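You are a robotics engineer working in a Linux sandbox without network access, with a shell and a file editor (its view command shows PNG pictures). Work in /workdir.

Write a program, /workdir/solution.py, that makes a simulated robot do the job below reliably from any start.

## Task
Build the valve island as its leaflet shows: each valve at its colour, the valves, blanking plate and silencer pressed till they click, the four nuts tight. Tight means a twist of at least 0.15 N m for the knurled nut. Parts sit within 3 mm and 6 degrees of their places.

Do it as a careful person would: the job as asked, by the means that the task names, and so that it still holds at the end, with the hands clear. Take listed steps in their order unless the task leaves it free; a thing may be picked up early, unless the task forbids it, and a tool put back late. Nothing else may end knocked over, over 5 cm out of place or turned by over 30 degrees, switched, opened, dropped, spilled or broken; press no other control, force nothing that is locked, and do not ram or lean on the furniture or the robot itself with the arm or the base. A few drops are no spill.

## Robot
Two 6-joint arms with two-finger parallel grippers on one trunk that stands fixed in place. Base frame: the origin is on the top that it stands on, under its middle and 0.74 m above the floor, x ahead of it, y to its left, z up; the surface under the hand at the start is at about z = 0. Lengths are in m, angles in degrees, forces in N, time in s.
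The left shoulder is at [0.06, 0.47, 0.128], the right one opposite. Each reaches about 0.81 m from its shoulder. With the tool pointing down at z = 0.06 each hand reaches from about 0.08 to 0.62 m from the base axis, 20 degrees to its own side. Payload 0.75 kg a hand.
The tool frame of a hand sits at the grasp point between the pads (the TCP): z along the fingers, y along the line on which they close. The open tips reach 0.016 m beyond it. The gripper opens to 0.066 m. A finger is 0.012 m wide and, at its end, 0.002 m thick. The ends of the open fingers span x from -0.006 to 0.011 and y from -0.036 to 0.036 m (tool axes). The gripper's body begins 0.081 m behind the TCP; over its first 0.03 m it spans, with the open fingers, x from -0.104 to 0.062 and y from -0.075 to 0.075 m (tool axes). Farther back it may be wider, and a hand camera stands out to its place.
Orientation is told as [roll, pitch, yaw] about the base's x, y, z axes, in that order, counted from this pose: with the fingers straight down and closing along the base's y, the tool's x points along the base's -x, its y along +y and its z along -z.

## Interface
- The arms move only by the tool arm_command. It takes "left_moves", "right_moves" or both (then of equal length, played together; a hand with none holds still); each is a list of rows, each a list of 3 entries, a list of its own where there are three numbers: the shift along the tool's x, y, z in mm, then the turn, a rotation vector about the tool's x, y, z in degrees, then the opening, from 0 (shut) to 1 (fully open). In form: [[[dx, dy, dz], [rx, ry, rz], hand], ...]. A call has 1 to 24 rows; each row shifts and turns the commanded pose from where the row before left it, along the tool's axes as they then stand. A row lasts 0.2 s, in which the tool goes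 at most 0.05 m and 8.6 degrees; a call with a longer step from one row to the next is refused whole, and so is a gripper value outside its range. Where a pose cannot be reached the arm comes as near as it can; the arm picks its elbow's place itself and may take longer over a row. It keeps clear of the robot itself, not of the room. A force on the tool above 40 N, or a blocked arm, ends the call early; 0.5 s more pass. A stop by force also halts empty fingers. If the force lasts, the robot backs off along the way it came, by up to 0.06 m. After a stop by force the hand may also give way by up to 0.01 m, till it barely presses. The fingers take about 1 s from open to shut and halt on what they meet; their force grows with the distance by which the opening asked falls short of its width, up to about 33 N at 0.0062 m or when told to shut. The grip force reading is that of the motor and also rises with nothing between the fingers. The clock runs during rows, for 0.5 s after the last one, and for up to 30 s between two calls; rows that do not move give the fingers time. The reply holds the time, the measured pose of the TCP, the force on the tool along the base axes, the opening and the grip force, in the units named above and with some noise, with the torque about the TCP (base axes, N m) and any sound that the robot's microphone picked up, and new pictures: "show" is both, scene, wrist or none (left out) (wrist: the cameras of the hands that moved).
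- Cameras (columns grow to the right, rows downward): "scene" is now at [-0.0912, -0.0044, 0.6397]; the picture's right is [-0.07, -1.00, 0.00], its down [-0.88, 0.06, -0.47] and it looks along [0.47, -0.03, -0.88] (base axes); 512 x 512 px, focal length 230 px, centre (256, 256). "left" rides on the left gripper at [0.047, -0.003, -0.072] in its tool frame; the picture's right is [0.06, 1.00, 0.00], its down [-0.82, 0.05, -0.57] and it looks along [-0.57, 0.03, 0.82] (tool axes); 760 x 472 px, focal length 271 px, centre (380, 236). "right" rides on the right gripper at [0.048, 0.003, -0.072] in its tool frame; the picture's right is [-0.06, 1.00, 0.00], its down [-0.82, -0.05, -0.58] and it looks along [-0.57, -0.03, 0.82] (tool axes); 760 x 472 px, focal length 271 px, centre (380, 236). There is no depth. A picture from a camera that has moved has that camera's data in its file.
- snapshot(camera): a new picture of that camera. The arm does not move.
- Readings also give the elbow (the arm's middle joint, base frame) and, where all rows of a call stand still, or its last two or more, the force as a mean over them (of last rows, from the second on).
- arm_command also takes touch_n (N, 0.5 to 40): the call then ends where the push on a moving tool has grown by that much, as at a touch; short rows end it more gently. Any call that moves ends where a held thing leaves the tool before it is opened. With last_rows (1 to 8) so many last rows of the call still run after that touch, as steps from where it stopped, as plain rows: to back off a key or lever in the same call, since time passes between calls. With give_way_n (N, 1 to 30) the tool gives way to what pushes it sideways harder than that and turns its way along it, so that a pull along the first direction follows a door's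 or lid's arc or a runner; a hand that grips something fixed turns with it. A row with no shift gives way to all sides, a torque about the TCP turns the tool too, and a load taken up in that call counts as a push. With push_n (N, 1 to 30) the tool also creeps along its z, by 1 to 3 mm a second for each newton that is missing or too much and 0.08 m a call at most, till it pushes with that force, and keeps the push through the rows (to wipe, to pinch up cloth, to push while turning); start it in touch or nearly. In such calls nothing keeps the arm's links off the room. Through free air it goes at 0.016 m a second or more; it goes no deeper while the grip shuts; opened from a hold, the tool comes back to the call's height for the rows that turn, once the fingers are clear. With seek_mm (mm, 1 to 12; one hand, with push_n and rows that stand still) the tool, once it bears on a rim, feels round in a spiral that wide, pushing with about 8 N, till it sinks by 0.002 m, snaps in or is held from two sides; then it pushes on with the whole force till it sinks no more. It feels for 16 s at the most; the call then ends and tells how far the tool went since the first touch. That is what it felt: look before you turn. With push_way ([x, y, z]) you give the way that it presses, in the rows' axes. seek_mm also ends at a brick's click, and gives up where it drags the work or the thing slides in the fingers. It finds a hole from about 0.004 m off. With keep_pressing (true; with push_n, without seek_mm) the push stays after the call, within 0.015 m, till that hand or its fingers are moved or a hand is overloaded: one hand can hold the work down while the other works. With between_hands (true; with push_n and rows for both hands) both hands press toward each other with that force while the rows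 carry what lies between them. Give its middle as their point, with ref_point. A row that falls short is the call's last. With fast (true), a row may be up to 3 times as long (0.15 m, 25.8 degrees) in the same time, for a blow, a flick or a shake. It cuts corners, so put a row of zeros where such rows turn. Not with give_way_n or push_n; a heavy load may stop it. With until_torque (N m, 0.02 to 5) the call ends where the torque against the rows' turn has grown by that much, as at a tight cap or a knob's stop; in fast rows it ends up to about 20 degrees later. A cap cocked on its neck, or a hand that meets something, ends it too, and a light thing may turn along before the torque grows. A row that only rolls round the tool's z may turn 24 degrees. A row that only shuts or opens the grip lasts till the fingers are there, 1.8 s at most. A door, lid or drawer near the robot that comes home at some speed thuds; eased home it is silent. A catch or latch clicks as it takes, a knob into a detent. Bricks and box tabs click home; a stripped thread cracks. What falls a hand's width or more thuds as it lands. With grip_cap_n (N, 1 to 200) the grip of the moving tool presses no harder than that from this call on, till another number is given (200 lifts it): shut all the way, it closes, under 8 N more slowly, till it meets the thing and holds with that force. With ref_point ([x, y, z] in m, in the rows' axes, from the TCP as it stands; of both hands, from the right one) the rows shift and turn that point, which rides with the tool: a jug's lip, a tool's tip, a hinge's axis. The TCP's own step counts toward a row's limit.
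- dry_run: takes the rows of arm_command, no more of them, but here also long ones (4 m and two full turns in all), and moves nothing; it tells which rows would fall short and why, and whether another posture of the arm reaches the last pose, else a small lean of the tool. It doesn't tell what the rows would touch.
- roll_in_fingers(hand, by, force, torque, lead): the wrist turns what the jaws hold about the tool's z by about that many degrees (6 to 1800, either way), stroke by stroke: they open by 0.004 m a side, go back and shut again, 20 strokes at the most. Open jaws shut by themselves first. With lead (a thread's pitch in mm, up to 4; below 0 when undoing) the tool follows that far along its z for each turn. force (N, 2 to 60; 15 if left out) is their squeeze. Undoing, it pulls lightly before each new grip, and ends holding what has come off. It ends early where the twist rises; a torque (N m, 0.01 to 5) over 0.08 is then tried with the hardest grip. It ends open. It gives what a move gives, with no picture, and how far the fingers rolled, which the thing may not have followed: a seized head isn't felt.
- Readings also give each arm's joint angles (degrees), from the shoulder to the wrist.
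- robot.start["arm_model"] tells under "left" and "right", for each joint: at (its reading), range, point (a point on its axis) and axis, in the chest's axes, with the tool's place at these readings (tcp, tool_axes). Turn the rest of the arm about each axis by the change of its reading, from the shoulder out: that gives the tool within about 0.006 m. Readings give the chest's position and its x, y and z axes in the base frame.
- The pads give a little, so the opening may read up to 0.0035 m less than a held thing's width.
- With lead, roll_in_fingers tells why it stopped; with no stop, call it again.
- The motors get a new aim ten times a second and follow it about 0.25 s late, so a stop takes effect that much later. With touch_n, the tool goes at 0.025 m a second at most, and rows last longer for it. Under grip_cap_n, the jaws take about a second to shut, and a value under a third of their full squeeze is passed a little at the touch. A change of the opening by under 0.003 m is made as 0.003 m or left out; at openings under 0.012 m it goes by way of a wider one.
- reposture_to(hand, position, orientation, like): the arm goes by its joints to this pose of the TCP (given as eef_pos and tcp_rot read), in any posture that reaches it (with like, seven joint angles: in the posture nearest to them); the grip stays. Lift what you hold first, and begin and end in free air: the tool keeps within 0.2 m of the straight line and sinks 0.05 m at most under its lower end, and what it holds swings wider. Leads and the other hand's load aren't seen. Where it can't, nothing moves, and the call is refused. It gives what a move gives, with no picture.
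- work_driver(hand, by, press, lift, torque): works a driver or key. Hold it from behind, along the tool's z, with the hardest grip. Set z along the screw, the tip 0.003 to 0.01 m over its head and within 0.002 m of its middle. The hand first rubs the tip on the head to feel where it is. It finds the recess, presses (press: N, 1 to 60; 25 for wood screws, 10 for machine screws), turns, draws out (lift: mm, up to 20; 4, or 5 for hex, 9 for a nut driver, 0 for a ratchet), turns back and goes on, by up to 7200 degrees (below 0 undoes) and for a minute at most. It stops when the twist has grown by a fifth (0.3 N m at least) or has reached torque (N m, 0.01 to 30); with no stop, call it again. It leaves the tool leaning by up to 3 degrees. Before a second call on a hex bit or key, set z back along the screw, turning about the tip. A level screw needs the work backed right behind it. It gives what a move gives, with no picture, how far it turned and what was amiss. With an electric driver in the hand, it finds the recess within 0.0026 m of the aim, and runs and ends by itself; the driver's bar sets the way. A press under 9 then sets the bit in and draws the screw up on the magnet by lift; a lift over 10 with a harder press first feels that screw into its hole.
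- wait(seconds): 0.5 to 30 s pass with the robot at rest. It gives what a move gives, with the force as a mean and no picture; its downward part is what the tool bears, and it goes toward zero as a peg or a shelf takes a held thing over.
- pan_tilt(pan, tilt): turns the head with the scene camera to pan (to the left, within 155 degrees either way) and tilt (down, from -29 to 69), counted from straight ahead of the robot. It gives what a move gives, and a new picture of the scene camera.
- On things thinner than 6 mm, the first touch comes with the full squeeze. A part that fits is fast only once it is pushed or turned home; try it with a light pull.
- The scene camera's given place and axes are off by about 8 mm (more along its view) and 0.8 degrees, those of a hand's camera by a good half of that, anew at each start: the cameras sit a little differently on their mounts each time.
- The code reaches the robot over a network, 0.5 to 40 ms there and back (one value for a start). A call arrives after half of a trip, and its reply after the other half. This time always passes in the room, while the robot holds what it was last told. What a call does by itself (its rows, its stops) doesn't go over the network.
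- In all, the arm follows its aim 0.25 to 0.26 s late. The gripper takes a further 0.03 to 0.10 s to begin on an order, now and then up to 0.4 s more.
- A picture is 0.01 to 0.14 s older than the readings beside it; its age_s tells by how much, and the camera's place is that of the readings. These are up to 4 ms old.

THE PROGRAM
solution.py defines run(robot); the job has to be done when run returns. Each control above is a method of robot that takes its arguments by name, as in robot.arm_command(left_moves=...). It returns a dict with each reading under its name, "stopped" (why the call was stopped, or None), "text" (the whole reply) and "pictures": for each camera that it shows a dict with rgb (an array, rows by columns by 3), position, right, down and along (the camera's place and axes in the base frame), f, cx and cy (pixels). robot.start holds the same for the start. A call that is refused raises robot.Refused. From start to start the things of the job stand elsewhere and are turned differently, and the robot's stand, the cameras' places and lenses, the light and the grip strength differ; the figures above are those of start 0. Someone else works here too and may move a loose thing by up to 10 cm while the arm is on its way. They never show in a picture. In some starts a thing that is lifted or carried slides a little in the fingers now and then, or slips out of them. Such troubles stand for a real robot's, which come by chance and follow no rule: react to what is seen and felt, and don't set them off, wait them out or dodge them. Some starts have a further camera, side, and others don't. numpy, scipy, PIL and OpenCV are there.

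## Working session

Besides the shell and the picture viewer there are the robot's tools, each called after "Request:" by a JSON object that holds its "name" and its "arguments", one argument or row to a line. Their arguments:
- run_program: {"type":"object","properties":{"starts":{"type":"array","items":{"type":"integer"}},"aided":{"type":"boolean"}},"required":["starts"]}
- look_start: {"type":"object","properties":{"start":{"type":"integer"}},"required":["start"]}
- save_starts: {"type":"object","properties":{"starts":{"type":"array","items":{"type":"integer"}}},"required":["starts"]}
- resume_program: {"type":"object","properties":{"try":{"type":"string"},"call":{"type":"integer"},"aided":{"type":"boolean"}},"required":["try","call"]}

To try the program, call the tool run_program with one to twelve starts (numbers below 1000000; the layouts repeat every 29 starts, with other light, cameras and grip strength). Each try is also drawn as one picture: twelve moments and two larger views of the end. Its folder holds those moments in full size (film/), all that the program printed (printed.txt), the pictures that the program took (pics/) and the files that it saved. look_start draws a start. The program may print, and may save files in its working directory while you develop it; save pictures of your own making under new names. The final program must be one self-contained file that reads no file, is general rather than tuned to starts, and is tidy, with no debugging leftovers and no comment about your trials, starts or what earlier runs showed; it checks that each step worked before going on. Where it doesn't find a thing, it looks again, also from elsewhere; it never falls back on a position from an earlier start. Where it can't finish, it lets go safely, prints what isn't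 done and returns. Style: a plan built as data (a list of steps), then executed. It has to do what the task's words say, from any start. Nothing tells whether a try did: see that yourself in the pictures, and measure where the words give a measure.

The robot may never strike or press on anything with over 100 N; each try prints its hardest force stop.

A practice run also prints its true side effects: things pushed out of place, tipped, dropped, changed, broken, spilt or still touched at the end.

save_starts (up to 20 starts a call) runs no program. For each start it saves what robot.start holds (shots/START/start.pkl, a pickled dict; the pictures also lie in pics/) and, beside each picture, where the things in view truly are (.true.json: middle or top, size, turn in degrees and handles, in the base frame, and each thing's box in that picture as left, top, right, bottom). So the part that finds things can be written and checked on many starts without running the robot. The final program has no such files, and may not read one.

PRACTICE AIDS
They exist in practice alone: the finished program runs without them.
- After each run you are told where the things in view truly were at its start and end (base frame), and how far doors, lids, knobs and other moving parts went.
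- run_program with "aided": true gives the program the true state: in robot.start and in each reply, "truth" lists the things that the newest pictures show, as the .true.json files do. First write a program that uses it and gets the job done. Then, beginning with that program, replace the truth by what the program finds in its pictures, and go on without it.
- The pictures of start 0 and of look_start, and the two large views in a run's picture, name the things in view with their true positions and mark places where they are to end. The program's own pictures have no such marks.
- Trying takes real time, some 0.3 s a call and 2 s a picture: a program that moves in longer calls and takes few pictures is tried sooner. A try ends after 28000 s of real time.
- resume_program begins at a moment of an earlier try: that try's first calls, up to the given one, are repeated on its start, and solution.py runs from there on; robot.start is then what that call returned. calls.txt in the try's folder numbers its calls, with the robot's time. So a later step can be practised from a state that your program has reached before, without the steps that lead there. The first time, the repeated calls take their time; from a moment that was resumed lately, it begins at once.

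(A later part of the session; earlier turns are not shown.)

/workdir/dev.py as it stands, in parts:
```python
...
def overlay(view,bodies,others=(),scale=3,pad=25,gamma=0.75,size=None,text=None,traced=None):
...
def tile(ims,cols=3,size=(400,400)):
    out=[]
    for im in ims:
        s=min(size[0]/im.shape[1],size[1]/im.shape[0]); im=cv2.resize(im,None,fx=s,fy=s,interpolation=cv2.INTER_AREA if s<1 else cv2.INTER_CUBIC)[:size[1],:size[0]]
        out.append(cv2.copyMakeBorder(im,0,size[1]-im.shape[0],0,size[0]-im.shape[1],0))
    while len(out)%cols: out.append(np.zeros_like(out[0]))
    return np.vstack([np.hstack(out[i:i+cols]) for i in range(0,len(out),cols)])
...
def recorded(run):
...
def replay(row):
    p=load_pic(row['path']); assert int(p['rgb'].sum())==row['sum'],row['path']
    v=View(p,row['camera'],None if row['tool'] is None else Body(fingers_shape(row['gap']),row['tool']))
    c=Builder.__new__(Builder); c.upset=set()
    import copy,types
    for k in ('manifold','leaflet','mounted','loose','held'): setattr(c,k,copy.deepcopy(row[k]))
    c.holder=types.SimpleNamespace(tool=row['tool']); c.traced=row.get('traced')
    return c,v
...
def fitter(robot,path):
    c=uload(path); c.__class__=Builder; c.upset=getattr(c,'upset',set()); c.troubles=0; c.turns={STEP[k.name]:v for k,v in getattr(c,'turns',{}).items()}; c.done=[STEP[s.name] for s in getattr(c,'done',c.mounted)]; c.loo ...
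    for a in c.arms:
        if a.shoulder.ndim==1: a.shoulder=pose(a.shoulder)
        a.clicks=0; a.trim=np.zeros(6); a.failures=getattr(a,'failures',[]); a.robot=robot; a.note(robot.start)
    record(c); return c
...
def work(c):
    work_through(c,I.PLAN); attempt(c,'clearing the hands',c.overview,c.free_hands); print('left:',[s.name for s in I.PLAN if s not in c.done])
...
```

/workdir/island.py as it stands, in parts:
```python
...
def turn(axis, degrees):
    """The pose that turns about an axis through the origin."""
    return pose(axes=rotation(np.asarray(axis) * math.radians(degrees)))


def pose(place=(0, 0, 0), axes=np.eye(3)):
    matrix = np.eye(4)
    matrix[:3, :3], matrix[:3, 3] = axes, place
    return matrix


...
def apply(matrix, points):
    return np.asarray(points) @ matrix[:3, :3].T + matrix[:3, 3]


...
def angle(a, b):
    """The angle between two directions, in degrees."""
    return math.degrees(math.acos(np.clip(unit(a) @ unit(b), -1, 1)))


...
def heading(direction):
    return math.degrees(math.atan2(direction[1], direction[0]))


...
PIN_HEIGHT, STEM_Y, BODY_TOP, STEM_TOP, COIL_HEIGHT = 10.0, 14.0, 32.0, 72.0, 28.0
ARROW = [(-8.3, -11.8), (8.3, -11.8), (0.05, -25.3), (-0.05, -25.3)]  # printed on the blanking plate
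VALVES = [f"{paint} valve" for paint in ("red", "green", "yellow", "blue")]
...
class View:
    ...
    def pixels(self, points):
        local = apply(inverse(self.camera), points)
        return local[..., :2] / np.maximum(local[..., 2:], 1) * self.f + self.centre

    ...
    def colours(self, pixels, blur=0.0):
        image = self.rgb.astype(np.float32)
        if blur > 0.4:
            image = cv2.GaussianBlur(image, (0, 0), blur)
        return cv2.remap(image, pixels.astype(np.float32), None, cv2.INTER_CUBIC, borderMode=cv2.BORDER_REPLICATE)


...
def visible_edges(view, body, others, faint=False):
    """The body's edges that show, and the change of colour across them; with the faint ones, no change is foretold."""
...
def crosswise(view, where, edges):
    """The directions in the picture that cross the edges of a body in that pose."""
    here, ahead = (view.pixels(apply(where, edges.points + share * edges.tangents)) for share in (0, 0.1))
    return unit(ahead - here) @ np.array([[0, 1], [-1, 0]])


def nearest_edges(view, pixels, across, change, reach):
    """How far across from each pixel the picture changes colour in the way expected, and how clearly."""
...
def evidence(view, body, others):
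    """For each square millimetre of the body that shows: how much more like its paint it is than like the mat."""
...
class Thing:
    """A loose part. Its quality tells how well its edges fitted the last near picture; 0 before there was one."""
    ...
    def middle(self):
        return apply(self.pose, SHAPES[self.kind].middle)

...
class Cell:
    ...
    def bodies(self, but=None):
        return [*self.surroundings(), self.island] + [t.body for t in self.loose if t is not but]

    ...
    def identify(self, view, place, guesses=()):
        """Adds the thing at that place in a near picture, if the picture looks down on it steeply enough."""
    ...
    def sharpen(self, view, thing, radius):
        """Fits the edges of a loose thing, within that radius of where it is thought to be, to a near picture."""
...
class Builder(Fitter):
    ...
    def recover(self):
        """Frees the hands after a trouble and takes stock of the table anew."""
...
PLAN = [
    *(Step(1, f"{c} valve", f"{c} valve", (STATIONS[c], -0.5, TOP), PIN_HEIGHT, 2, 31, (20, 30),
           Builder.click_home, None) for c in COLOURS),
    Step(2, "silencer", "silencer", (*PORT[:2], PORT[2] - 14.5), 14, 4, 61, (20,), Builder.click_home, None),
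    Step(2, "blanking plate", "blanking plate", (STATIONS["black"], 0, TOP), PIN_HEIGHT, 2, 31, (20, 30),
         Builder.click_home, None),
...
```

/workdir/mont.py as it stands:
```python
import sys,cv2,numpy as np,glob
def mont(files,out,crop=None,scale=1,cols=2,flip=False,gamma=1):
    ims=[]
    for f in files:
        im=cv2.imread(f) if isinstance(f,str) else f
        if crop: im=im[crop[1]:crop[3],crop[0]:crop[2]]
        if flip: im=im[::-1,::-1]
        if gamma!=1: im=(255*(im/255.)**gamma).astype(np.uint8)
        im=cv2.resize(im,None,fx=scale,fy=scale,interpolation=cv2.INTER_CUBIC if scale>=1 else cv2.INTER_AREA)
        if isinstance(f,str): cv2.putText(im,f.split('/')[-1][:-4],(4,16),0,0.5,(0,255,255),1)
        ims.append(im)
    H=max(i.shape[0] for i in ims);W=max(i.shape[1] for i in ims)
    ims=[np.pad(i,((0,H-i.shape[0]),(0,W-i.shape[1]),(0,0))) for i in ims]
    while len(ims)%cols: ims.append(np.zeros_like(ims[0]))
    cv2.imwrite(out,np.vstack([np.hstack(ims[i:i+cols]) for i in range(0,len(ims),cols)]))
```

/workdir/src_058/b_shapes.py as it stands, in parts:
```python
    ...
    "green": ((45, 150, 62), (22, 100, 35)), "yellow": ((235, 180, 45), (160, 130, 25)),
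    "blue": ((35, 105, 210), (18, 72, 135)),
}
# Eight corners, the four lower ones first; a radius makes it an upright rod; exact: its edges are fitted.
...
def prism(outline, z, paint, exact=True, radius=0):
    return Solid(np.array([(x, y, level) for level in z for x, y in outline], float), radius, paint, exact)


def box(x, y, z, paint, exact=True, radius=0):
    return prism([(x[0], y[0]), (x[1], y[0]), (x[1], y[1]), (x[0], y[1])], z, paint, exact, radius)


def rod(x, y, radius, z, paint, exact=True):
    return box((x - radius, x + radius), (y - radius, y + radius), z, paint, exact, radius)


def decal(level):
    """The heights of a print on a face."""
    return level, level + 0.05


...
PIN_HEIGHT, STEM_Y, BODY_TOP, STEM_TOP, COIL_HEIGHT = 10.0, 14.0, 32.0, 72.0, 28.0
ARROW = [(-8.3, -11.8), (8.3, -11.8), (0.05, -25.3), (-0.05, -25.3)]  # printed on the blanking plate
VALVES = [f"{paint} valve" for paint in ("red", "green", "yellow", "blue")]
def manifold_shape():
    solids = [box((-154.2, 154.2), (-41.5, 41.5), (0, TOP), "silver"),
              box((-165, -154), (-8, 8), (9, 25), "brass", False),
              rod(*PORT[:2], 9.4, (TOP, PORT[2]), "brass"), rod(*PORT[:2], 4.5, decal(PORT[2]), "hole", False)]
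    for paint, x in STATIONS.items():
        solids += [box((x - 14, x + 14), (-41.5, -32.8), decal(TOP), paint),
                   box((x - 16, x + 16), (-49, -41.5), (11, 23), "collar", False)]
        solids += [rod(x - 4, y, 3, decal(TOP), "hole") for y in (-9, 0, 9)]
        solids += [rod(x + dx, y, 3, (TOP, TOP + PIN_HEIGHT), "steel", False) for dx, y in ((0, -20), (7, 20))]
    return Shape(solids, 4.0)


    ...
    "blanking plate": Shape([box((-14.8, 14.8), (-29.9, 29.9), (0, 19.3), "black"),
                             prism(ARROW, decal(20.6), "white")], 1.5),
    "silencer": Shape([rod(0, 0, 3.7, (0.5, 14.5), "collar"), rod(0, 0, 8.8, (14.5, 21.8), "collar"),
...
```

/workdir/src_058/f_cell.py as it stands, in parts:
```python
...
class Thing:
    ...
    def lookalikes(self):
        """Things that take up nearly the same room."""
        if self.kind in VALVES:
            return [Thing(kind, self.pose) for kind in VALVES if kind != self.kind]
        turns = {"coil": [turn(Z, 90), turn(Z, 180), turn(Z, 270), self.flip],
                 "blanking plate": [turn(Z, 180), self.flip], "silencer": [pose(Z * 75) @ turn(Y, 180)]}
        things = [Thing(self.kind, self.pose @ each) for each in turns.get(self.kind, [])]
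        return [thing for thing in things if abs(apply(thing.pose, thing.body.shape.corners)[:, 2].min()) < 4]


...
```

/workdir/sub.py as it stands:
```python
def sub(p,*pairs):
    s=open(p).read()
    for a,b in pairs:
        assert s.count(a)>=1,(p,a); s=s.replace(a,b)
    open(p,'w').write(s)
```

View /workdir/v/a.png

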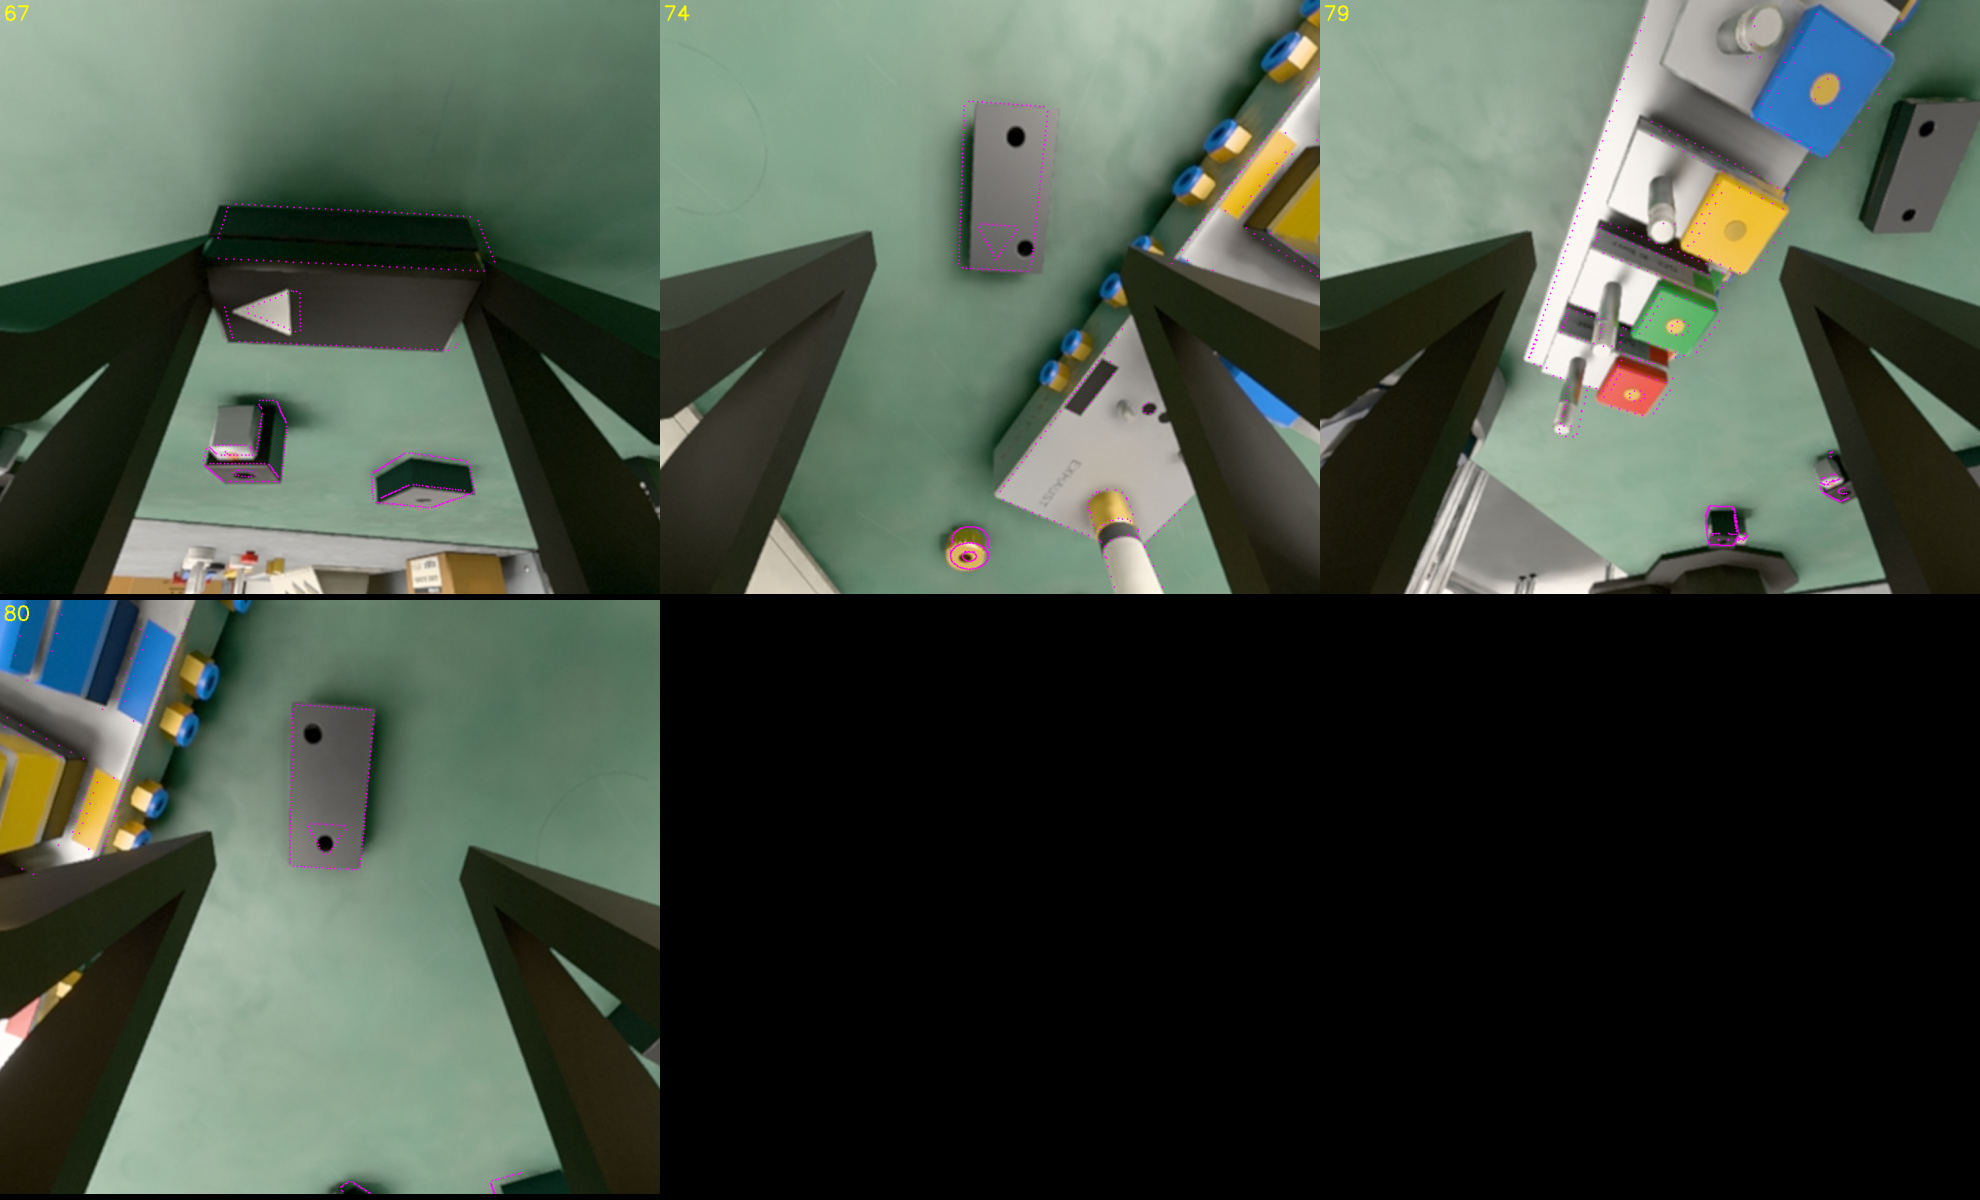

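```bash
cd /workdir && cat dev.py && cat > t98.py <<'E'
from dev import *
import island
rows=recorded('runs/059_start105')
for i in (69,71,73,74,79,80,82,87,90,93,99,104):
    c,v=replay(rows[i])
    c.loose=[t for t in c.loose if t.kind!='blanking plate']
    out=[]
    for yaw in (156,156+180):
        for flip in (0,1):
            w=pose([339,11,0])@turn(Z,yaw)
            t=Thing('blanking plate',w)
            if flip: t.pose=t.pose@t.flip
            c.sharpen(v,t,8)
            g=evidence(v,t.body,c.bodies())
            out.append('%s%d q%.2f g%.2f %s'%('down' if flip else 'up',yaw,t.quality,g.mean(),t.middle.round()[:2]))
    print(i,rows[i]['side'],' | '.join(out))
E
python t98.py
```

```text
import os; os.environ['OMP_NUM_THREADS']='1'; os.environ['OPENBLAS_NUM_THREADS']='1'
import pickle,json,glob,sys,time
import island as I
from island import *
from mont import mont
np.set_printoptions(linewidth=200,suppress=True,precision=2)
def overlay(view,bodies,others=(),scale=3,pad=25,gamma=0.75,size=None,text=None,traced=None):
    pts=np.vstack([apply(b.pose,(traced or visible_edges(view,b,[o for o in list(bodies)+list(others) if o is not b])).points) for b in bodies])
    px=view.pixels(pts); H,W=view.rgb.shape[:2]
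    allp=px if len(px) else view.pixels(apply(bodies[0].pose,bodies[0].shape.middle))[None]
    lo=np.clip(allp.min(0)-pad,0,[W-20,H-20]).astype(int); hi=np.clip(allp.max(0)+pad,lo+20,[W,H]).astype(int)
    im=(255*(view.rgb[lo[1]:hi[1],lo[0]:hi[0],::-1]/255.)**gamma).astype(np.uint8)
    if size: scale=min(size[0]/im.shape[1],size[1]/im.shape[0])
    im=cv2.resize(im,None,fx=scale,fy=scale,interpolation=cv2.INTER_CUBIC)
    for p in px: cv2.circle(im,tuple(np.round(((p-lo+0.5)*scale-0.5)*4).astype(int)),5,(255,0,255),-1,cv2.LINE_AA,2)
    if text: cv2.putText(im,text,(2,12),0,0.45,(0,255,255),1)
    return im
def read_tool(o,h): return pose(np.array(o[h+'_eef_pos'])*1000,Rotation.from_euler('xyz',o[h+'_tcp_rot'],degrees=True).as_matrix()@FINGERS_DOWN)
def read_q(o,h): return np.radians(np.delete(o[h+'_joint angles'],2))*JOINT_SIGNS[h]
def truth_of(o): return o.get('truth') or []
class _Any(tuple):
    def __new__(cls,*a): return tuple.__new__(cls,a)
    name=property(lambda s:s[0] if isinstance(s[0],str) else s[1])
class _U(pickle.Unpickler):
    def find_class(self,m,n):
        if n in('Grip','Step'): return _Any
        if n.startswith('Builder.'): return None
        return super().find_class(m,n)
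def uload(f): return _U(open(f,'rb') if isinstance(f,str) else f).load()
def dump(cell,name='state.pkl'):
    r=cell.robot; cell.robot=None
    for a in cell.arms: a.robot=None
    pickle.dump(cell,open(name,'wb')); cell.robot=r
    for a in cell.arms: a.robot=r
def load(robot,name):
    cell=pickle.load(open(name,'rb')); cell.robot=robot
    for a in cell.arms:
        if a.shoulder.ndim==1: a.shoulder=pose(a.shoulder)
        a.robot=robot; a.note(robot.start)
    return cell
def load_pic(path):
    j=json.load(open(path[:-4]+'.json')); j['rgb']=cv2.imread(path)[...,::-1].copy(); return j
def offline(state):
    c=uload(state); c.mounted=[STEP[s.name] for s in c.mounted]
    for a in c.arms:
        if a.shoulder.ndim==1: a.shoulder=pose(a.shoulder)
    return c
def view_of(c,path,gap=66):
    p=load_pic(path); side=path[:-4].split('_')[-1]
    if side=='scene': return View(p,c.head_error@told_camera(p))
    arm=[a for a in c.arms if a.side==side][0]
    read=backward(SHOULDER[side],told_camera(p)@inverse(arm.told_mount))
    tool=forward(arm.shoulder,read+arm.offsets)
    return View(p,tool@arm.mount,Body(fingers_shape(gap),tool))
def render(view,bodies,step=2):
    H,W=view.rgb.shape[:2]; px=np.stack(np.meshgrid(np.arange(0,W,step),np.arange(0,H,step)),-1).astype(float)
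    return draw(bodies,view.eye,view.rays(px.reshape(-1,2)))[2].reshape(px.shape[0],px.shape[1],3)[...,::-1].astype(np.uint8)
def tile(ims,cols=3,size=(400,400)):
    out=[]
    for im in ims:
        s=min(size[0]/im.shape[1],size[1]/im.shape[0]); im=cv2.resize(im,None,fx=s,fy=s,interpolation=cv2.INTER_AREA if s<1 else cv2.INTER_CUBIC)[:size[1],:size[0]]
        out.append(cv2.copyMakeBorder(im,0,size[1]-im.shape[0],0,size[0]-im.shape[1],0))
    while len(out)%cols: out.append(np.zeros_like(out[0]))
    return np.vstack([np.hstack(out[i:i+cols]) for i in range(0,len(out),cols)])
def tru(r,c,name,high=False):
    for t in truth_of(r):
        if name in t['name'] and (not high or t['centre'][2]>.04): log('   truth',t['name'],{k:v for k,v in t.items() if k in('centre','yaw','tilt','foot_top_z')})
def jac(arm,q=None):
    tool,pts,ax=chain(arm.shoulder,arm.joints if q is None else q)
    return np.vstack([np.cross(ax,tool[:3,3]-pts).T/1000,ax.T])
def torque(arm,r):
    return jac(arm).T@np.r_[r[arm.side+'_ft_force'],r[arm.side+'_moment']]

VIEWS=[]
def record(c):
    import copy
    old=Arm.view; ov=Cell.overview
    def state(): return dict(manifold=c.manifold,leaflet=c.leaflet,mounted=list(c.mounted),loose=[copy.copy(t) for t in c.loose],held=copy.copy(c.held),traced=getattr(c,'traced',None))
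    def keep(v,side,gap):
        arm=[a for a in c.arms if a.side==side]
        with open('views.pkl','ab') as f: pickle.dump(dict(read=arm and arm[0].read,side=side,camera=v.camera,f=v.f,gap=gap,tool=v.hiding[0].pose if v.hiding else None,sum=int(v.rgb.sum()),**state()),f)
        VIEWS.append(1); log('#view',len(VIEWS)-1,side); return v
    Arm.view=lambda self: keep(old(self),self.side,self.gap)
    Cell.overview=lambda self: keep(ov(self),'scene',0)
def recorded(run):
    rows=[]
    with open(run+'/views.pkl','rb') as f:
        while True:
            try: rows.append(uload(f)); rows[-1]['mounted']=[STEP[s.name] for s in rows[-1]['mounted']]
            except EOFError: break
    files=sorted(glob.glob(run+'/pics/*.png'),key=lambda p:int(os.path.basename(p).split('_')[0]))[-len(rows):]
    for r,p in zip(rows,files): r['path']=p
    return rows
def replay(row):
    p=load_pic(row['path']); assert int(p['rgb'].sum())==row['sum'],row['path']
    v=View(p,row['camera'],None if row['tool'] is None else Body(fingers_shape(row['gap']),row['tool']))
    c=Builder.__new__(Builder); c.upset=set()
    import copy,types
    for k in ('manifold','leaflet','mounted','loose','held'): setattr(c,k,copy.deepcopy(row[k]))
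    c.holder=types.SimpleNamespace(tool=row['tool']); c.traced=row.get('traced')
    return c,v
STEP={s.name:s for s in PLAN}
def fitter(robot,path):
    c=uload(path); c.__class__=Builder; c.upset=getattr(c,'upset',set()); c.troubles=0; c.turns={STEP[k.name]:v for k,v in getattr(c,'turns',{}).items()}; c.done=[STEP[s.name] for s in getattr(c,'done',c.mounted)]; c.looks=getattr(c,'looks',[]); c.last_place=getattr(c,'last_place',c.manifold[:3,3]); c.mounted=[STEP[s.name] for s in c.mounted]; c.robot=robot
    for a in c.arms:
        if a.shoulder.ndim==1: a.shoulder=pose(a.shoulder)
        a.clicks=0; a.trim=np.zeros(6); a.failures=getattr(a,'failures',[]); a.robot=robot; a.note(robot.start)
    record(c); return c
def mark(c,name):
    dump(c,name+'.pkl'); log('MARK',name,c.robot.wait(seconds=.5)['time_s'])

def work(c):
    work_through(c,I.PLAN); attempt(c,'clearing the hands',c.overview,c.free_hands); print('left:',[s.name for s in I.PLAN if s not in c.done])
LIMIT=[14]
def hook(c,name):
    if name=='begin': record(c)
    elif name=='trouble':
        c.troubles=getattr(c,'troubles',0)+1
        if c.troubles>=LIMIT[0]: raise SystemExit('too many troubles')
    else: mark(c,name.replace(' ','_'))
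I.hook=hook
69 left up156 q0.31 g0.60 [339.  11.] | down156 q0.36 g0.62 [339.  11.] | up336 q0.32 g0.60 [339.  11.] | down336 q0.36 g0.62 [339.  11.]
71 right up156 q0.25 g0.38 [339.  11.] | down156 q0.39 g0.39 [339.  11.] | up336 q0.26 g0.38 [339.  11.] | down336 q0.27 g0.39 [339.  11.]
73 left up156 q0.50 g0.51 [343.   9.] | down156 q0.57 g0.55 [343.   9.] | up336 q0.49 g0.51 [343.   9.] | down336 q0.57 g0.55 [343.   9.]
74 left up156 q0.18 g0.47 [339.  11.] | down156 q0.25 g0.49 [339.  11.] | up336 q0.21 g0.48 [339.  11.] | down336 q0.25 g0.49 [339.  11.]
79 left up156 q0.74 g0.59 [339.  11.] | down156 q0.76 g0.62 [338.  11.] | up336 q0.73 g0.60 [339.  11.] | down336 q0.76 g0.62 [338.  11.]
80 left up156 q0.20 g0.64 [339.  11.] | down156 q0.25 g0.68 [339.  11.] | up336 q0.20 g0.66 [339.  11.] | down336 q0.25 g0.68 [339.  11.]
82 left up156 q0.38 g0.62 [339.  11.] | down156 q0.46 g0.54 [341.  16.] | up336 q0.37 g0.63 [339.  11.] | down336 q0.46 g0.54 [341.  16.]
87 left up156 q0.24 g0.51 [339.  11.] | down156 q0.41 g0.43 [343.  12.] | up336 q0.32 g0.52 [339.  11.] | down336 q0.41 g0.43 [343.  12.]
90 left up156 q0.30 g0.49 [339.  11.] | down156 q0.34 g0.51 [339.  11.] | up336 q0.28 g0.50 [339.  11.] | down336 q0.34 g0.51 [339.  11.]
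93 left up156 q0.20 g0.62 [339.  11.] | down156 q0.28 g0.66 [339.  11.] | up336 q0.31 g0.64 [339.  11.] | down336 q0.28 g0.66 [339.  11.]
99 left up156 q0.37 g0.51 [339.  11.] | down156 q0.33 g0.53 [339.  11.] | up336 q0.36 g0.52 [339.  11.] | down336 q0.33 g0.53 [339.  11.]
104 left up156 q0.22 g0.51 [339.  11.] | down156 q0.29 g0.52 [339.  11.] | up336 q0.37 g0.51 [339.  11.] | down336 q0.29 g0.52 [339.  11.]
```

```bash
cd /workdir && cat > t99.py <<'E'
from dev import *
rows=recorded('runs/059_start105')
ims=[]
for i in (80,74,93,69,104,90):
    c,v=replay(rows[i])
    c.loose=[t for t in c.loose if t.kind!='blanking plate']
    t=Thing('blanking plate',pose([339,11,0])@turn(Z,156)); t.pose=t.pose@t.flip
    e=visible_edges(v,t.body,c.bodies()); px=v.pixels(apply(t.pose,e.points)); ac=crosswise(v,t.pose,e)
    off,st=nearest_edges(v,px,ac,e.change,3)
    off2,st2=nearest_edges(v,px,ac,0*e.change,3)
    print(i,len(px),'strong',(st>.25).mean().round(2),'unsigned',(st2>.25).mean().round(2),'face',v.colours(v.pixels(apply(t.pose,np.array([[0,0,0.]])))[None])[0,0],'mat',v.colours(v.pixels(np.array([[370,-30,0.]]))[None])[0,0])
    lo=(px.min(0)-14).astype(int); hi=(px.max(0)+14).astype(int); s=6
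    im=cv2.resize(np.ascontiguousarray(v.rgb[lo[1]:hi[1],lo[0]:hi[0],::-1]),None,fx=s,fy=s,interpolation=cv2.INTER_CUBIC)
    for p,a,o,k in zip(px,ac,off,st):
        cv2.circle(im,tuple(np.round((p-lo+.5)*s).astype(int)),1,(255,0,255),-1)
        cv2.circle(im,tuple(np.round((p+o*a-lo+.5)*s).astype(int)),2,(0,255,255) if k>.25 else (0,0,255),-1)
    ims.append(im)
cv2.imwrite('v/a.png',tile(ims,3,(520,620)))
E
python t99.py
```

```text
80 112 strong 0.42 unsigned 0.83 face [67.68 66.57 64.68] mat [ 82.1  112.81  89.91]
74 115 strong 0.17 unsigned 0.58 face [95.3  93.28 90.3 ] mat [110.9  142.82 116.82]
93 112 strong 0.46 unsigned 0.88 face [72.13 70.19 68.15] mat [ 86.51 116.07  94.18]
69 114 strong 0.62 unsigned 0.97 face [80.64 78.98 77.26] mat [101.34 134.32 109.41]
104 112 strong 0.15 unsigned 0.57 face [79.97 79.08 75.99] mat [ 97.22 125.71 103.2 ]
90 112 strong 0.16 unsigned 0.6 face [90.76 88.6  86.58] mat [107.96 139.89 114.93]
```

View /workdir/v/a.png

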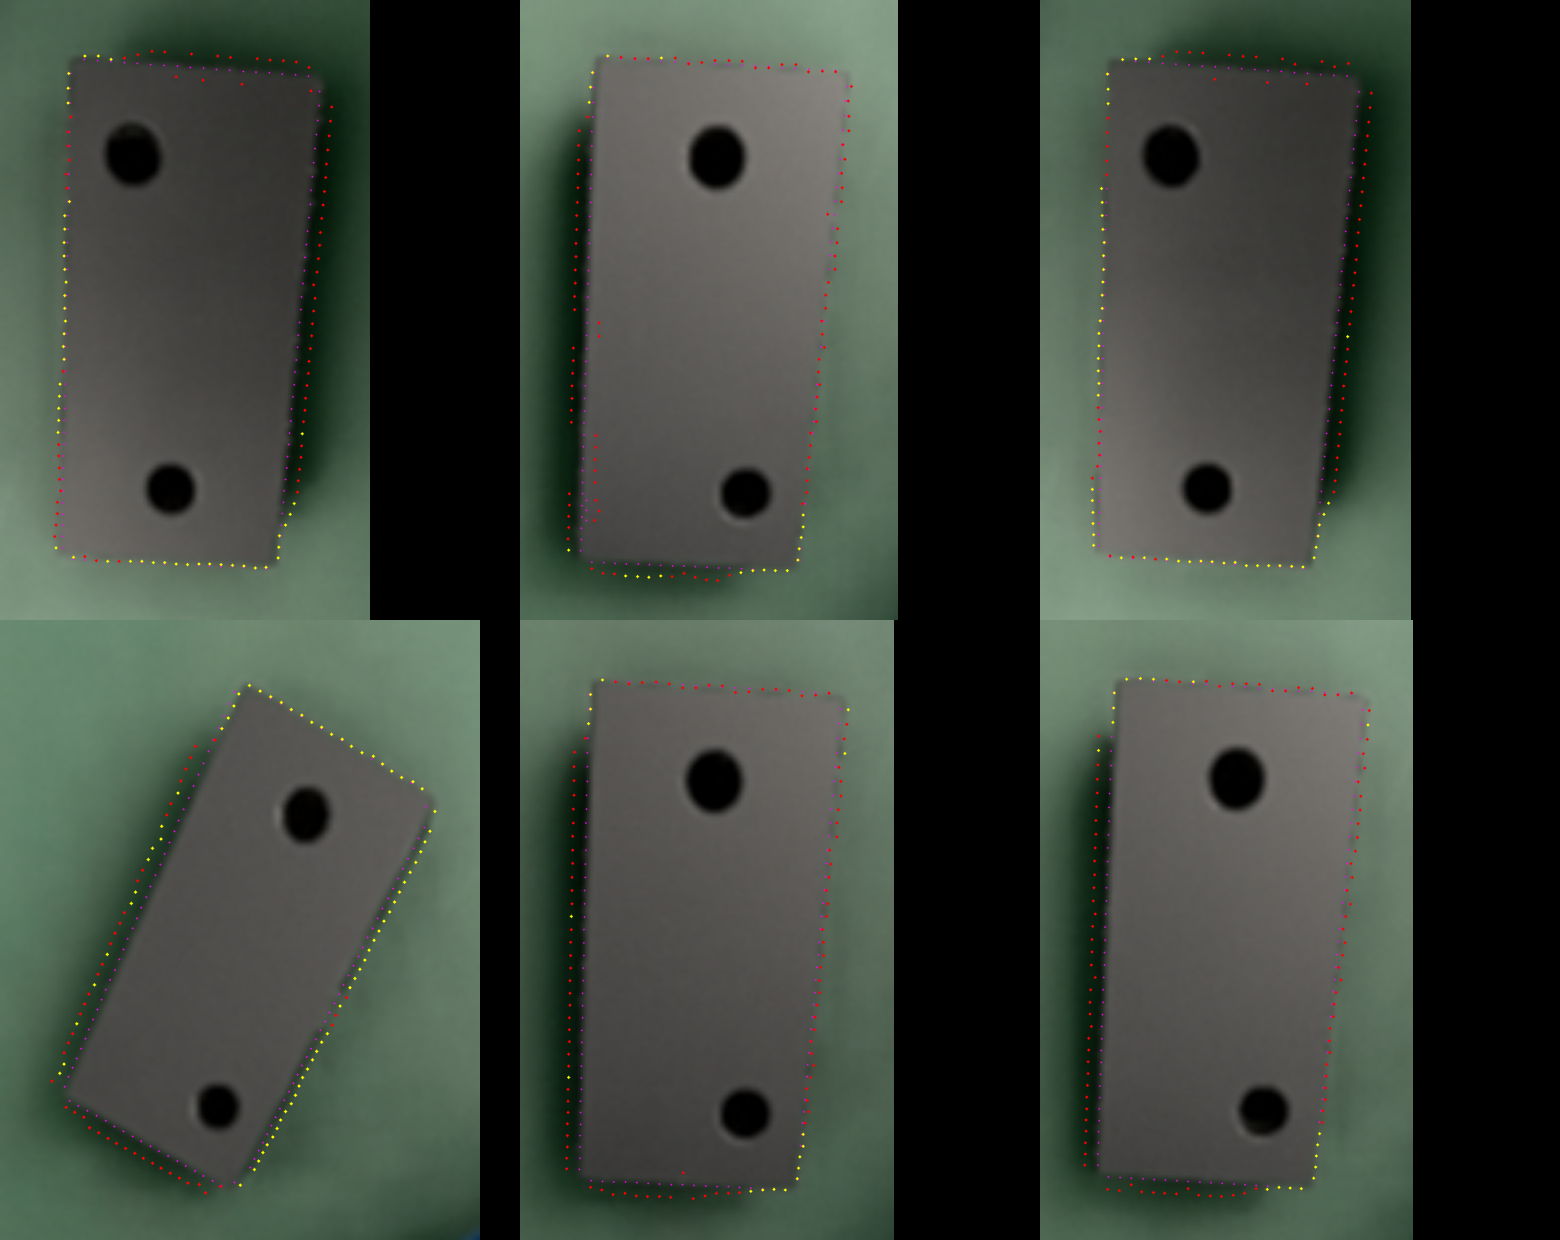

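```bash
cd /workdir && python - <<'E'
from sub import sub
sub('src/b_shapes.py',
('''    "blue": ((35, 105, 210), (18, 72, 135)),
''','''    "blue": ((35, 105, 210), (18, 72, 135)), "gasket": ((100, 88, 94), (32, 42, 38)),
'''),
('''ARROW = [''','''PINS = [(0, -20), (7, 20)]  # from the middle of a station
ARROW = ['''),
('''for dx, y in ((0, -20), (7, 20))]''','''for dx, y in PINS]'''),
('''                             prism(ARROW, decal(20.6), "white")], 1.5),''',
'''                             box((-14.8, 14.8), (-29.9, 29.9), decal(-0.05), "gasket"),
                             *(rod(x, y, 3.2, decal(-0.1), "hole") for x, y in PINS),
                             prism(ARROW, decal(20.6), "white")], 1.5),'''))
E
sh build.sh; python t98.py; cat > t100.py <<'E'
from dev import *
rows=recorded('runs/059_start105')
ims=[]
for i in (69,71,73,74,79,80,82,87,90,93,99,104):
    c,v=replay(rows[i]); c.upset={'blanking plate'}
    c.loose=[t for t in c.loose if t.kind!='blanking plate']
    c.identify(v,np.array([339,11,0.]))
    t=[t for t in c.loose if t.kind=='blanking plate']
    if t: t=t[0]; print(i,round(t.quality,2),t.middle.round(1),t.pose[2,:3].round(2),round(heading(t.pose[:3,1])),round(angle(v.eye-t.middle,Z))); ims.append(overlay(v,[t.body],size=(400,400),text=str(i)))
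    else: print(i,'none',round(angle(v.eye-[339,11,0],Z)))
cv2.imwrite('v/a.png',tile(ims,4,(400,400)))
E
python t100.py
```

```text
69 left up156 q0.31 g0.60 [339.  11.] | down156 q0.73 g0.68 [338.  11.] | up336 q0.32 g0.60 [339.  11.] | down336 q0.98 g0.72 [338.  11.]
71 right up156 q0.25 g0.38 [339.  11.] | down156 q0.19 g0.58 [339.  11.] | up336 q0.26 g0.38 [339.  11.] | down336 q0.64 g0.64 [339.  11.]
73 left up156 q0.50 g0.51 [343.   9.] | down156 q0.67 g0.73 [339.  10.] | up336 q0.49 g0.51 [343.   9.] | down336 q0.86 g0.78 [339.  11.]
74 left up156 q0.18 g0.47 [339.  11.] | down156 q0.48 g0.69 [339.  11.] | up336 q0.21 g0.48 [339.  11.] | down336 q0.65 g0.73 [339.  11.]
79 left up156 q0.74 g0.59 [339.  11.] | down156 q0.63 g0.56 [338.  11.] | up336 q0.73 g0.60 [339.  11.] | down336 q0.74 g0.59 [338.  11.]
80 left up156 q0.20 g0.64 [339.  11.] | down156 q0.63 g0.69 [339.  11.] | up336 q0.20 g0.66 [339.  11.] | down336 q0.84 g0.73 [339.  11.]
82 left up156 q0.38 g0.62 [339.  11.] | down156 q0.72 g0.64 [339.  11.] | up336 q0.37 g0.63 [339.  11.] | down336 q0.97 g0.68 [339.  11.]
87 left up156 q0.24 g0.51 [339.  11.] | down156 q0.49 g0.71 [338.  11.] | up336 q0.32 g0.52 [339.  11.] | down336 q0.67 g0.76 [338.  11.]
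90 left up156 q0.30 g0.49 [339.  11.] | down156 q0.46 g0.69 [339.  11.] | up336 q0.28 g0.50 [339.  11.] | down336 q0.65 g0.74 [339.  11.]
93 left up156 q0.20 g0.62 [339.  11.] | down156 q0.69 g0.67 [339.  11.] | up336 q0.31 g0.64 [339.  11.] | down336 q0.87 g0.71 [339.  11.]
99 left up156 q0.37 g0.51 [339.  11.] | down156 q0.46 g0.71 [339.  11.] | up336 q0.36 g0.52 [339.  11.] | down336 q0.64 g0.76 [339.  11.]
104 left up156 q0.22 g0.51 [339.  11.] | down156 q0.46 g0.70 [339.  11.] | up336 q0.37 g0.51 [339.  11.] | down336 q0.64 g0.74 [339.  11.]
69 0.97 [338.5  11.1   9.2] [-0.  0. -1.] 66 8
71 0.53 [338.1  11.6   9. ] [ 0. -0. -1.] 67 10
73 0.66 [338.7  10.5  10.6] [ 0. -0. -1.] -115 11
74 0.64 [339.1  10.9   9.2] [-0.  0. -1.] 66 4
79 0.73 [339.   10.6  10.2] [0.01 0.   1.  ] 66 36
80 0.84 [338.9  11.1  10.5] [-0.  0. -1.] 65 3
82 0.72 [338.6  11.4  10.4] [-0. -0. -1.] -114 12
87 0.67 [338.4  10.8  10.4] [ 0. -0. -1.] 66 3
90 none 3
93 0.87 [338.9  11.1  10.5] [-0.  0. -1.] 66 3
99 none 2
104 none 3
```

View /workdir/v/a.png

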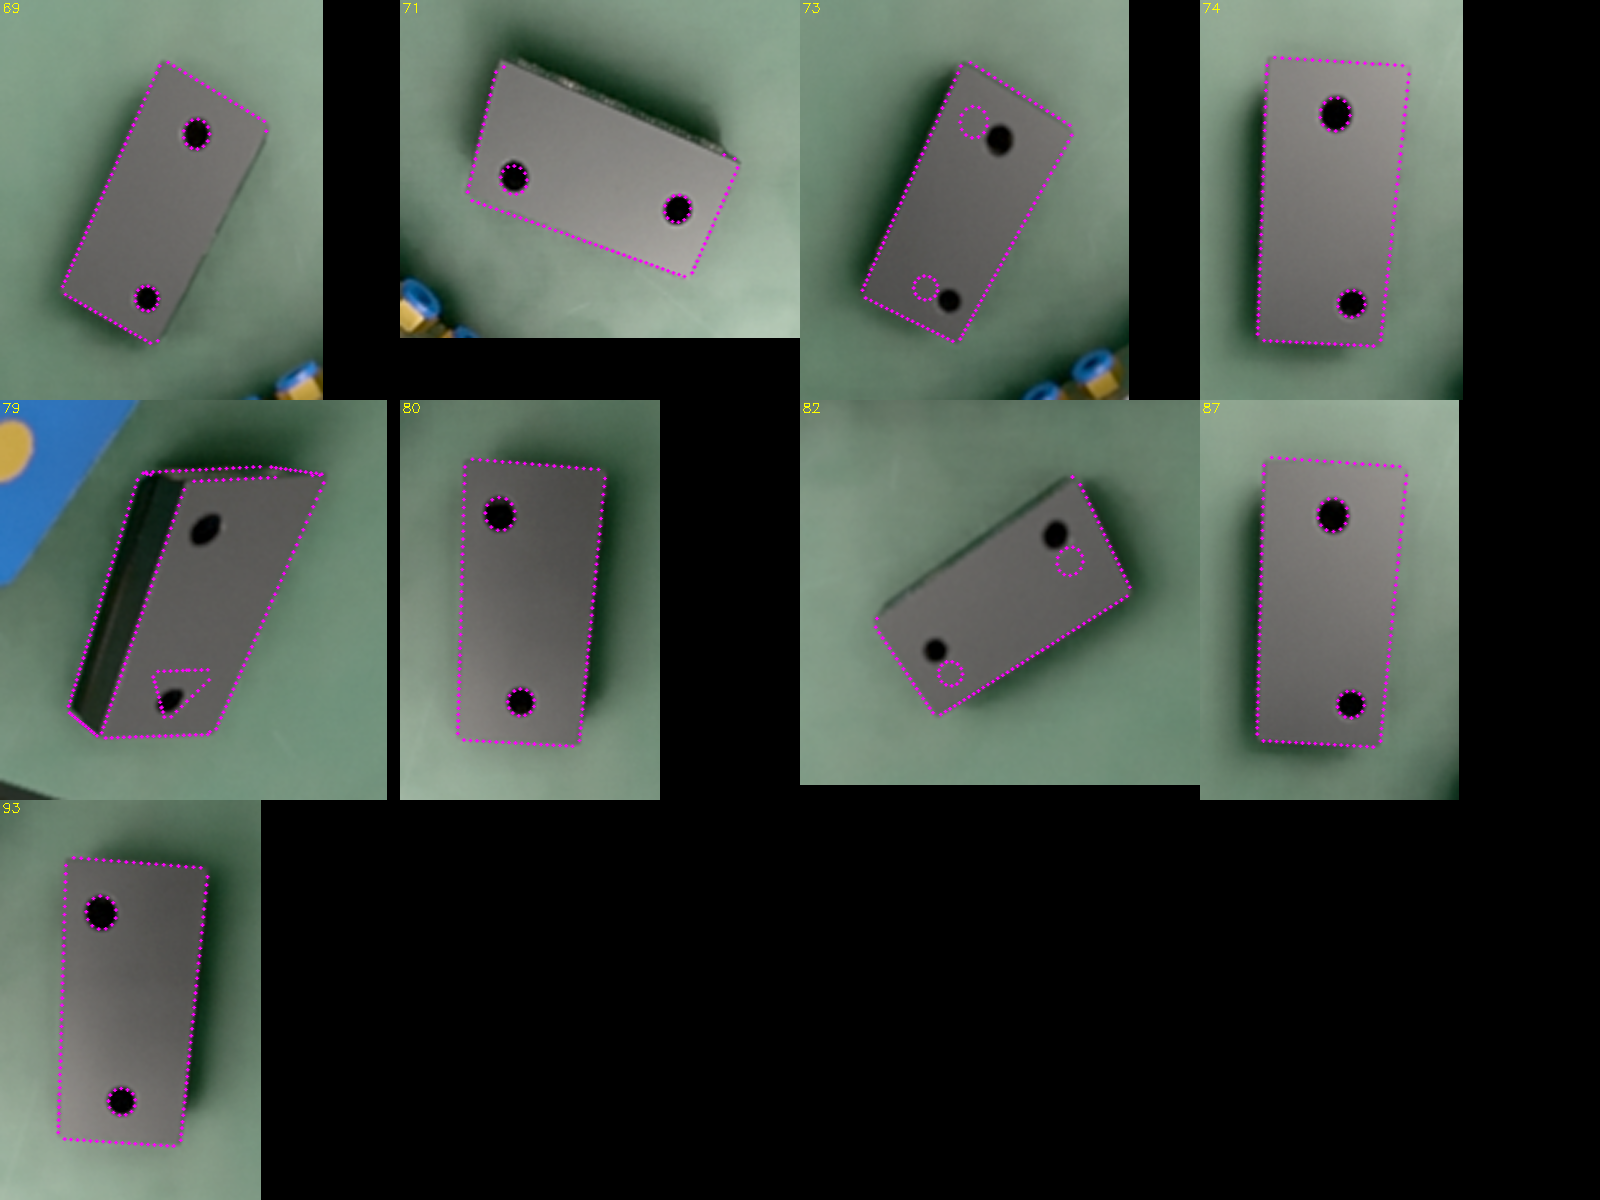

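```bash
cd /workdir && python - <<'E'
from sub import sub
sub('src/f_cell.py',
('''        turns = {"coil": [turn(Z, 90), turn(Z, 180), turn(Z, 270), self.flip],
                 "blanking plate": [turn(Z, 180), self.flip], "silencer": [pose(Z * 75) @ turn(Y, 180)]}
''','''        turns = {"coil": [turn(Z, 90), turn(Z, 180), turn(Z, 270), self.flip],
                 "blanking plate": [turn(Z, 180), self.flip, self.flip @ turn(Z, 180)],
                 "silencer": [pose(Z * 75) @ turn(Y, 180)]}
'''))
E
sh build.sh; python t100.py; cat from.sh; grep -n "left the tool" runs/059_start105/calls.txt | head; sed -n 330,345p runs/059_start105/calls.txt | cut -c1-150
```

```text
69 0.97 [338.5  11.1   9.2] [-0.  0. -1.] 66 8
71 0.53 [338.1  11.6   9. ] [ 0. -0. -1.] 67 10
73 0.86 [338.7  10.6  10.6] [-0.  0. -1.] 66 11
74 0.64 [339.1  10.9   9.2] [-0.  0. -1.] 66 4
79 0.73 [339.   10.6  10.2] [0.01 0.   1.  ] 66 36
80 0.84 [338.9  11.1  10.5] [-0.  0. -1.] 65 3
82 0.97 [338.6  11.4  10.4] [ 0.  0. -1.] 66 12
87 0.67 [338.4  10.8  10.4] [ 0. -0. -1.] 66 3
90 0.65 [338.6  10.9  10.4] [-0. -0. -1.] 66 3
93 0.87 [338.9  11.1  10.5] [-0.  0. -1.] 66 3
99 0.64 [338.7  10.7  10.5] [-0.  0. -1.] 66 2
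104 0.64 [338.7  11.   10.4] [-0. -0. -1.] 66 3
# usage: from.sh RUN MARK [last step]  -> writes solution.py that goes on after that mark
R=/workdir/runs/$1; T=$(grep "MARK $2 " $R/out.txt | awk '{print $3}'); grep " $T s wait" $R/calls.txt
cat > /workdir/solution.py <<EE
import sys; sys.path.insert(0,'/workdir')
from dev import *
def run(robot):
    c=fitter(robot,'$R/$2.pkl')
    if '$3': del I.PLAN[[s.name for s in PLAN].index('$3')+1:]
    work(c)
EE
330 608.6 s arm_command
331 610.7 s arm_command
332 610.8 s snapshot
333 618.1 s arm_command
334 618.1 s snapshot
335 632.4 s arm_command
336 635.5 s arm_command
337 640.2 s arm_command
338 640.2 s snapshot
339 647.4 s arm_command
340 652.3 s arm_command
341 652.4 s snapshot
342 662.9 s arm_command
343 662.9 s snapshot
344 673.6 s arm_command
345 674.7 s arm_command
```

```bash
cd /workdir && awk '$2>490 && $2<512' runs/059_start105/calls.txt; cat > solution.py <<'E'
import sys; sys.path.insert(0,'/workdir')
from dev import *
def run(robot):
    c=fitter(robot,'/workdir/runs/059_start105/silencer.pkl')
    del I.PLAN[[s.name for s in PLAN].index('blanking plate')+1:]
    c.upset.add('blanking plate')
    for a in c.arms: a.aim=a.read; a.opening=a.gap
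    c.recover()
    work(c)
E
```

```text
295 490.4 s reposture_to
296 491.2 s reposture_to
297 491.9 s reposture_to
298 492.7 s reposture_to
299 494.0 s arm_command
300 494.1 s snapshot
301 496.4 s arm_command
302 501.0 s arm_command
303 501.7 s reposture_to
304 502.4 s reposture_to
305 503.2 s reposture_to
306 504.3 s arm_command
307 506.0 s arm_command
308 508.4 s arm_command
309 509.7 s arm_command
310 511.0 s arm_command
```

Request:
{"name": "resume_program", "arguments": {
  "try": "059_start105",
  "call": 303
}}

```text
start 105: the program ran to its end; ended at 648 s after 83 calls; force stops 0; side effects: none; picture: runs/060_start105/film.png
truly, at the start (base frame, m): valve manifold middle [0.244, 0.068, 0.025], turned 39.0 degrees; solenoid coil middle [0.127, -0.308, 0.014], turned -120.0 degrees; solenoid coil middle [0.465, -0.161, 0.014], turned -51.0 degrees; solenoid coil middle [0.497, -0.24, 0.014], turned -99.0 degrees; solenoid coil middle [0.253, -0.252, 0.014], turned 26.0 degrees; red valve middle [0.327, 0.367, 0.015], turned -151.0 degrees; knurled nut middle [0.433, 0.198, 0.007], turned -5.0 degrees; green valve middle [0.286, 0.254, 0.036], turned -94.0 degrees; knurled nut middle [0.387, 0.293, 0.007], turned -138.0 degrees; yellow valve middle [0.315, 0.499, 0.015], turned 162.0 degrees; knurled nut middle [0.543, 0.283, 0.007], turned -11.0 degrees; blue valve middle [0.181, 0.258, 0.036], turned -79.0 degrees; knurled nut middle [0.445, 0.381, 0.007], turned 33.0 degrees; silencer middle [0.532, -0.294, 0.009], turned -20.0 degrees; blanking plate middle [0.26, -0.142, 0.01], turned -73.0 degrees; valve island leaflet middle [0.624, 0.01, 0.133], turned -91.0 degrees
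truly, at the end (base frame, m): valve manifold middle [0.244, 0.068, 0.025], turned 39.0 degrees; solenoid coil middle [0.127, -0.308, 0.014], turned -120.0 degrees; solenoid coil middle [0.465, -0.161, 0.014], turned -51.0 degrees; solenoid coil middle [0.497, -0.24, 0.014], turned -99.0 degrees; solenoid coil middle [0.253, -0.252, 0.014], turned 26.0 degrees; red valve middle [0.16, 0.004, 0.07], turned 39.0 degrees; knurled nut middle [0.433, 0.198, 0.007], turned -5.0 degrees; green valve middle [0.197, 0.034, 0.07], turned 39.0 degrees; knurled nut middle [0.387, 0.293, 0.007], turned -138.0 degrees; yellow valve middle [0.235, 0.064, 0.07], turned 39.0 degrees; knurled nut middle [0.543, 0.283, 0.007], turned -11.0 degrees; blue valve middle [0.272, 0.095, 0.07], turned 39.0 degrees; knurled nut middle [0.445, 0.381, 0.007], turned 33.0 degrees; silencer middle [0.343, 0.163, 0.063], turned -76.0 degrees; blanking plate middle [0.309, 0.125, 0.044], turned 39.0 degrees; silencer holder middle [0.38, -0.305, 0.009], turned -90.0 degrees
left: []
```

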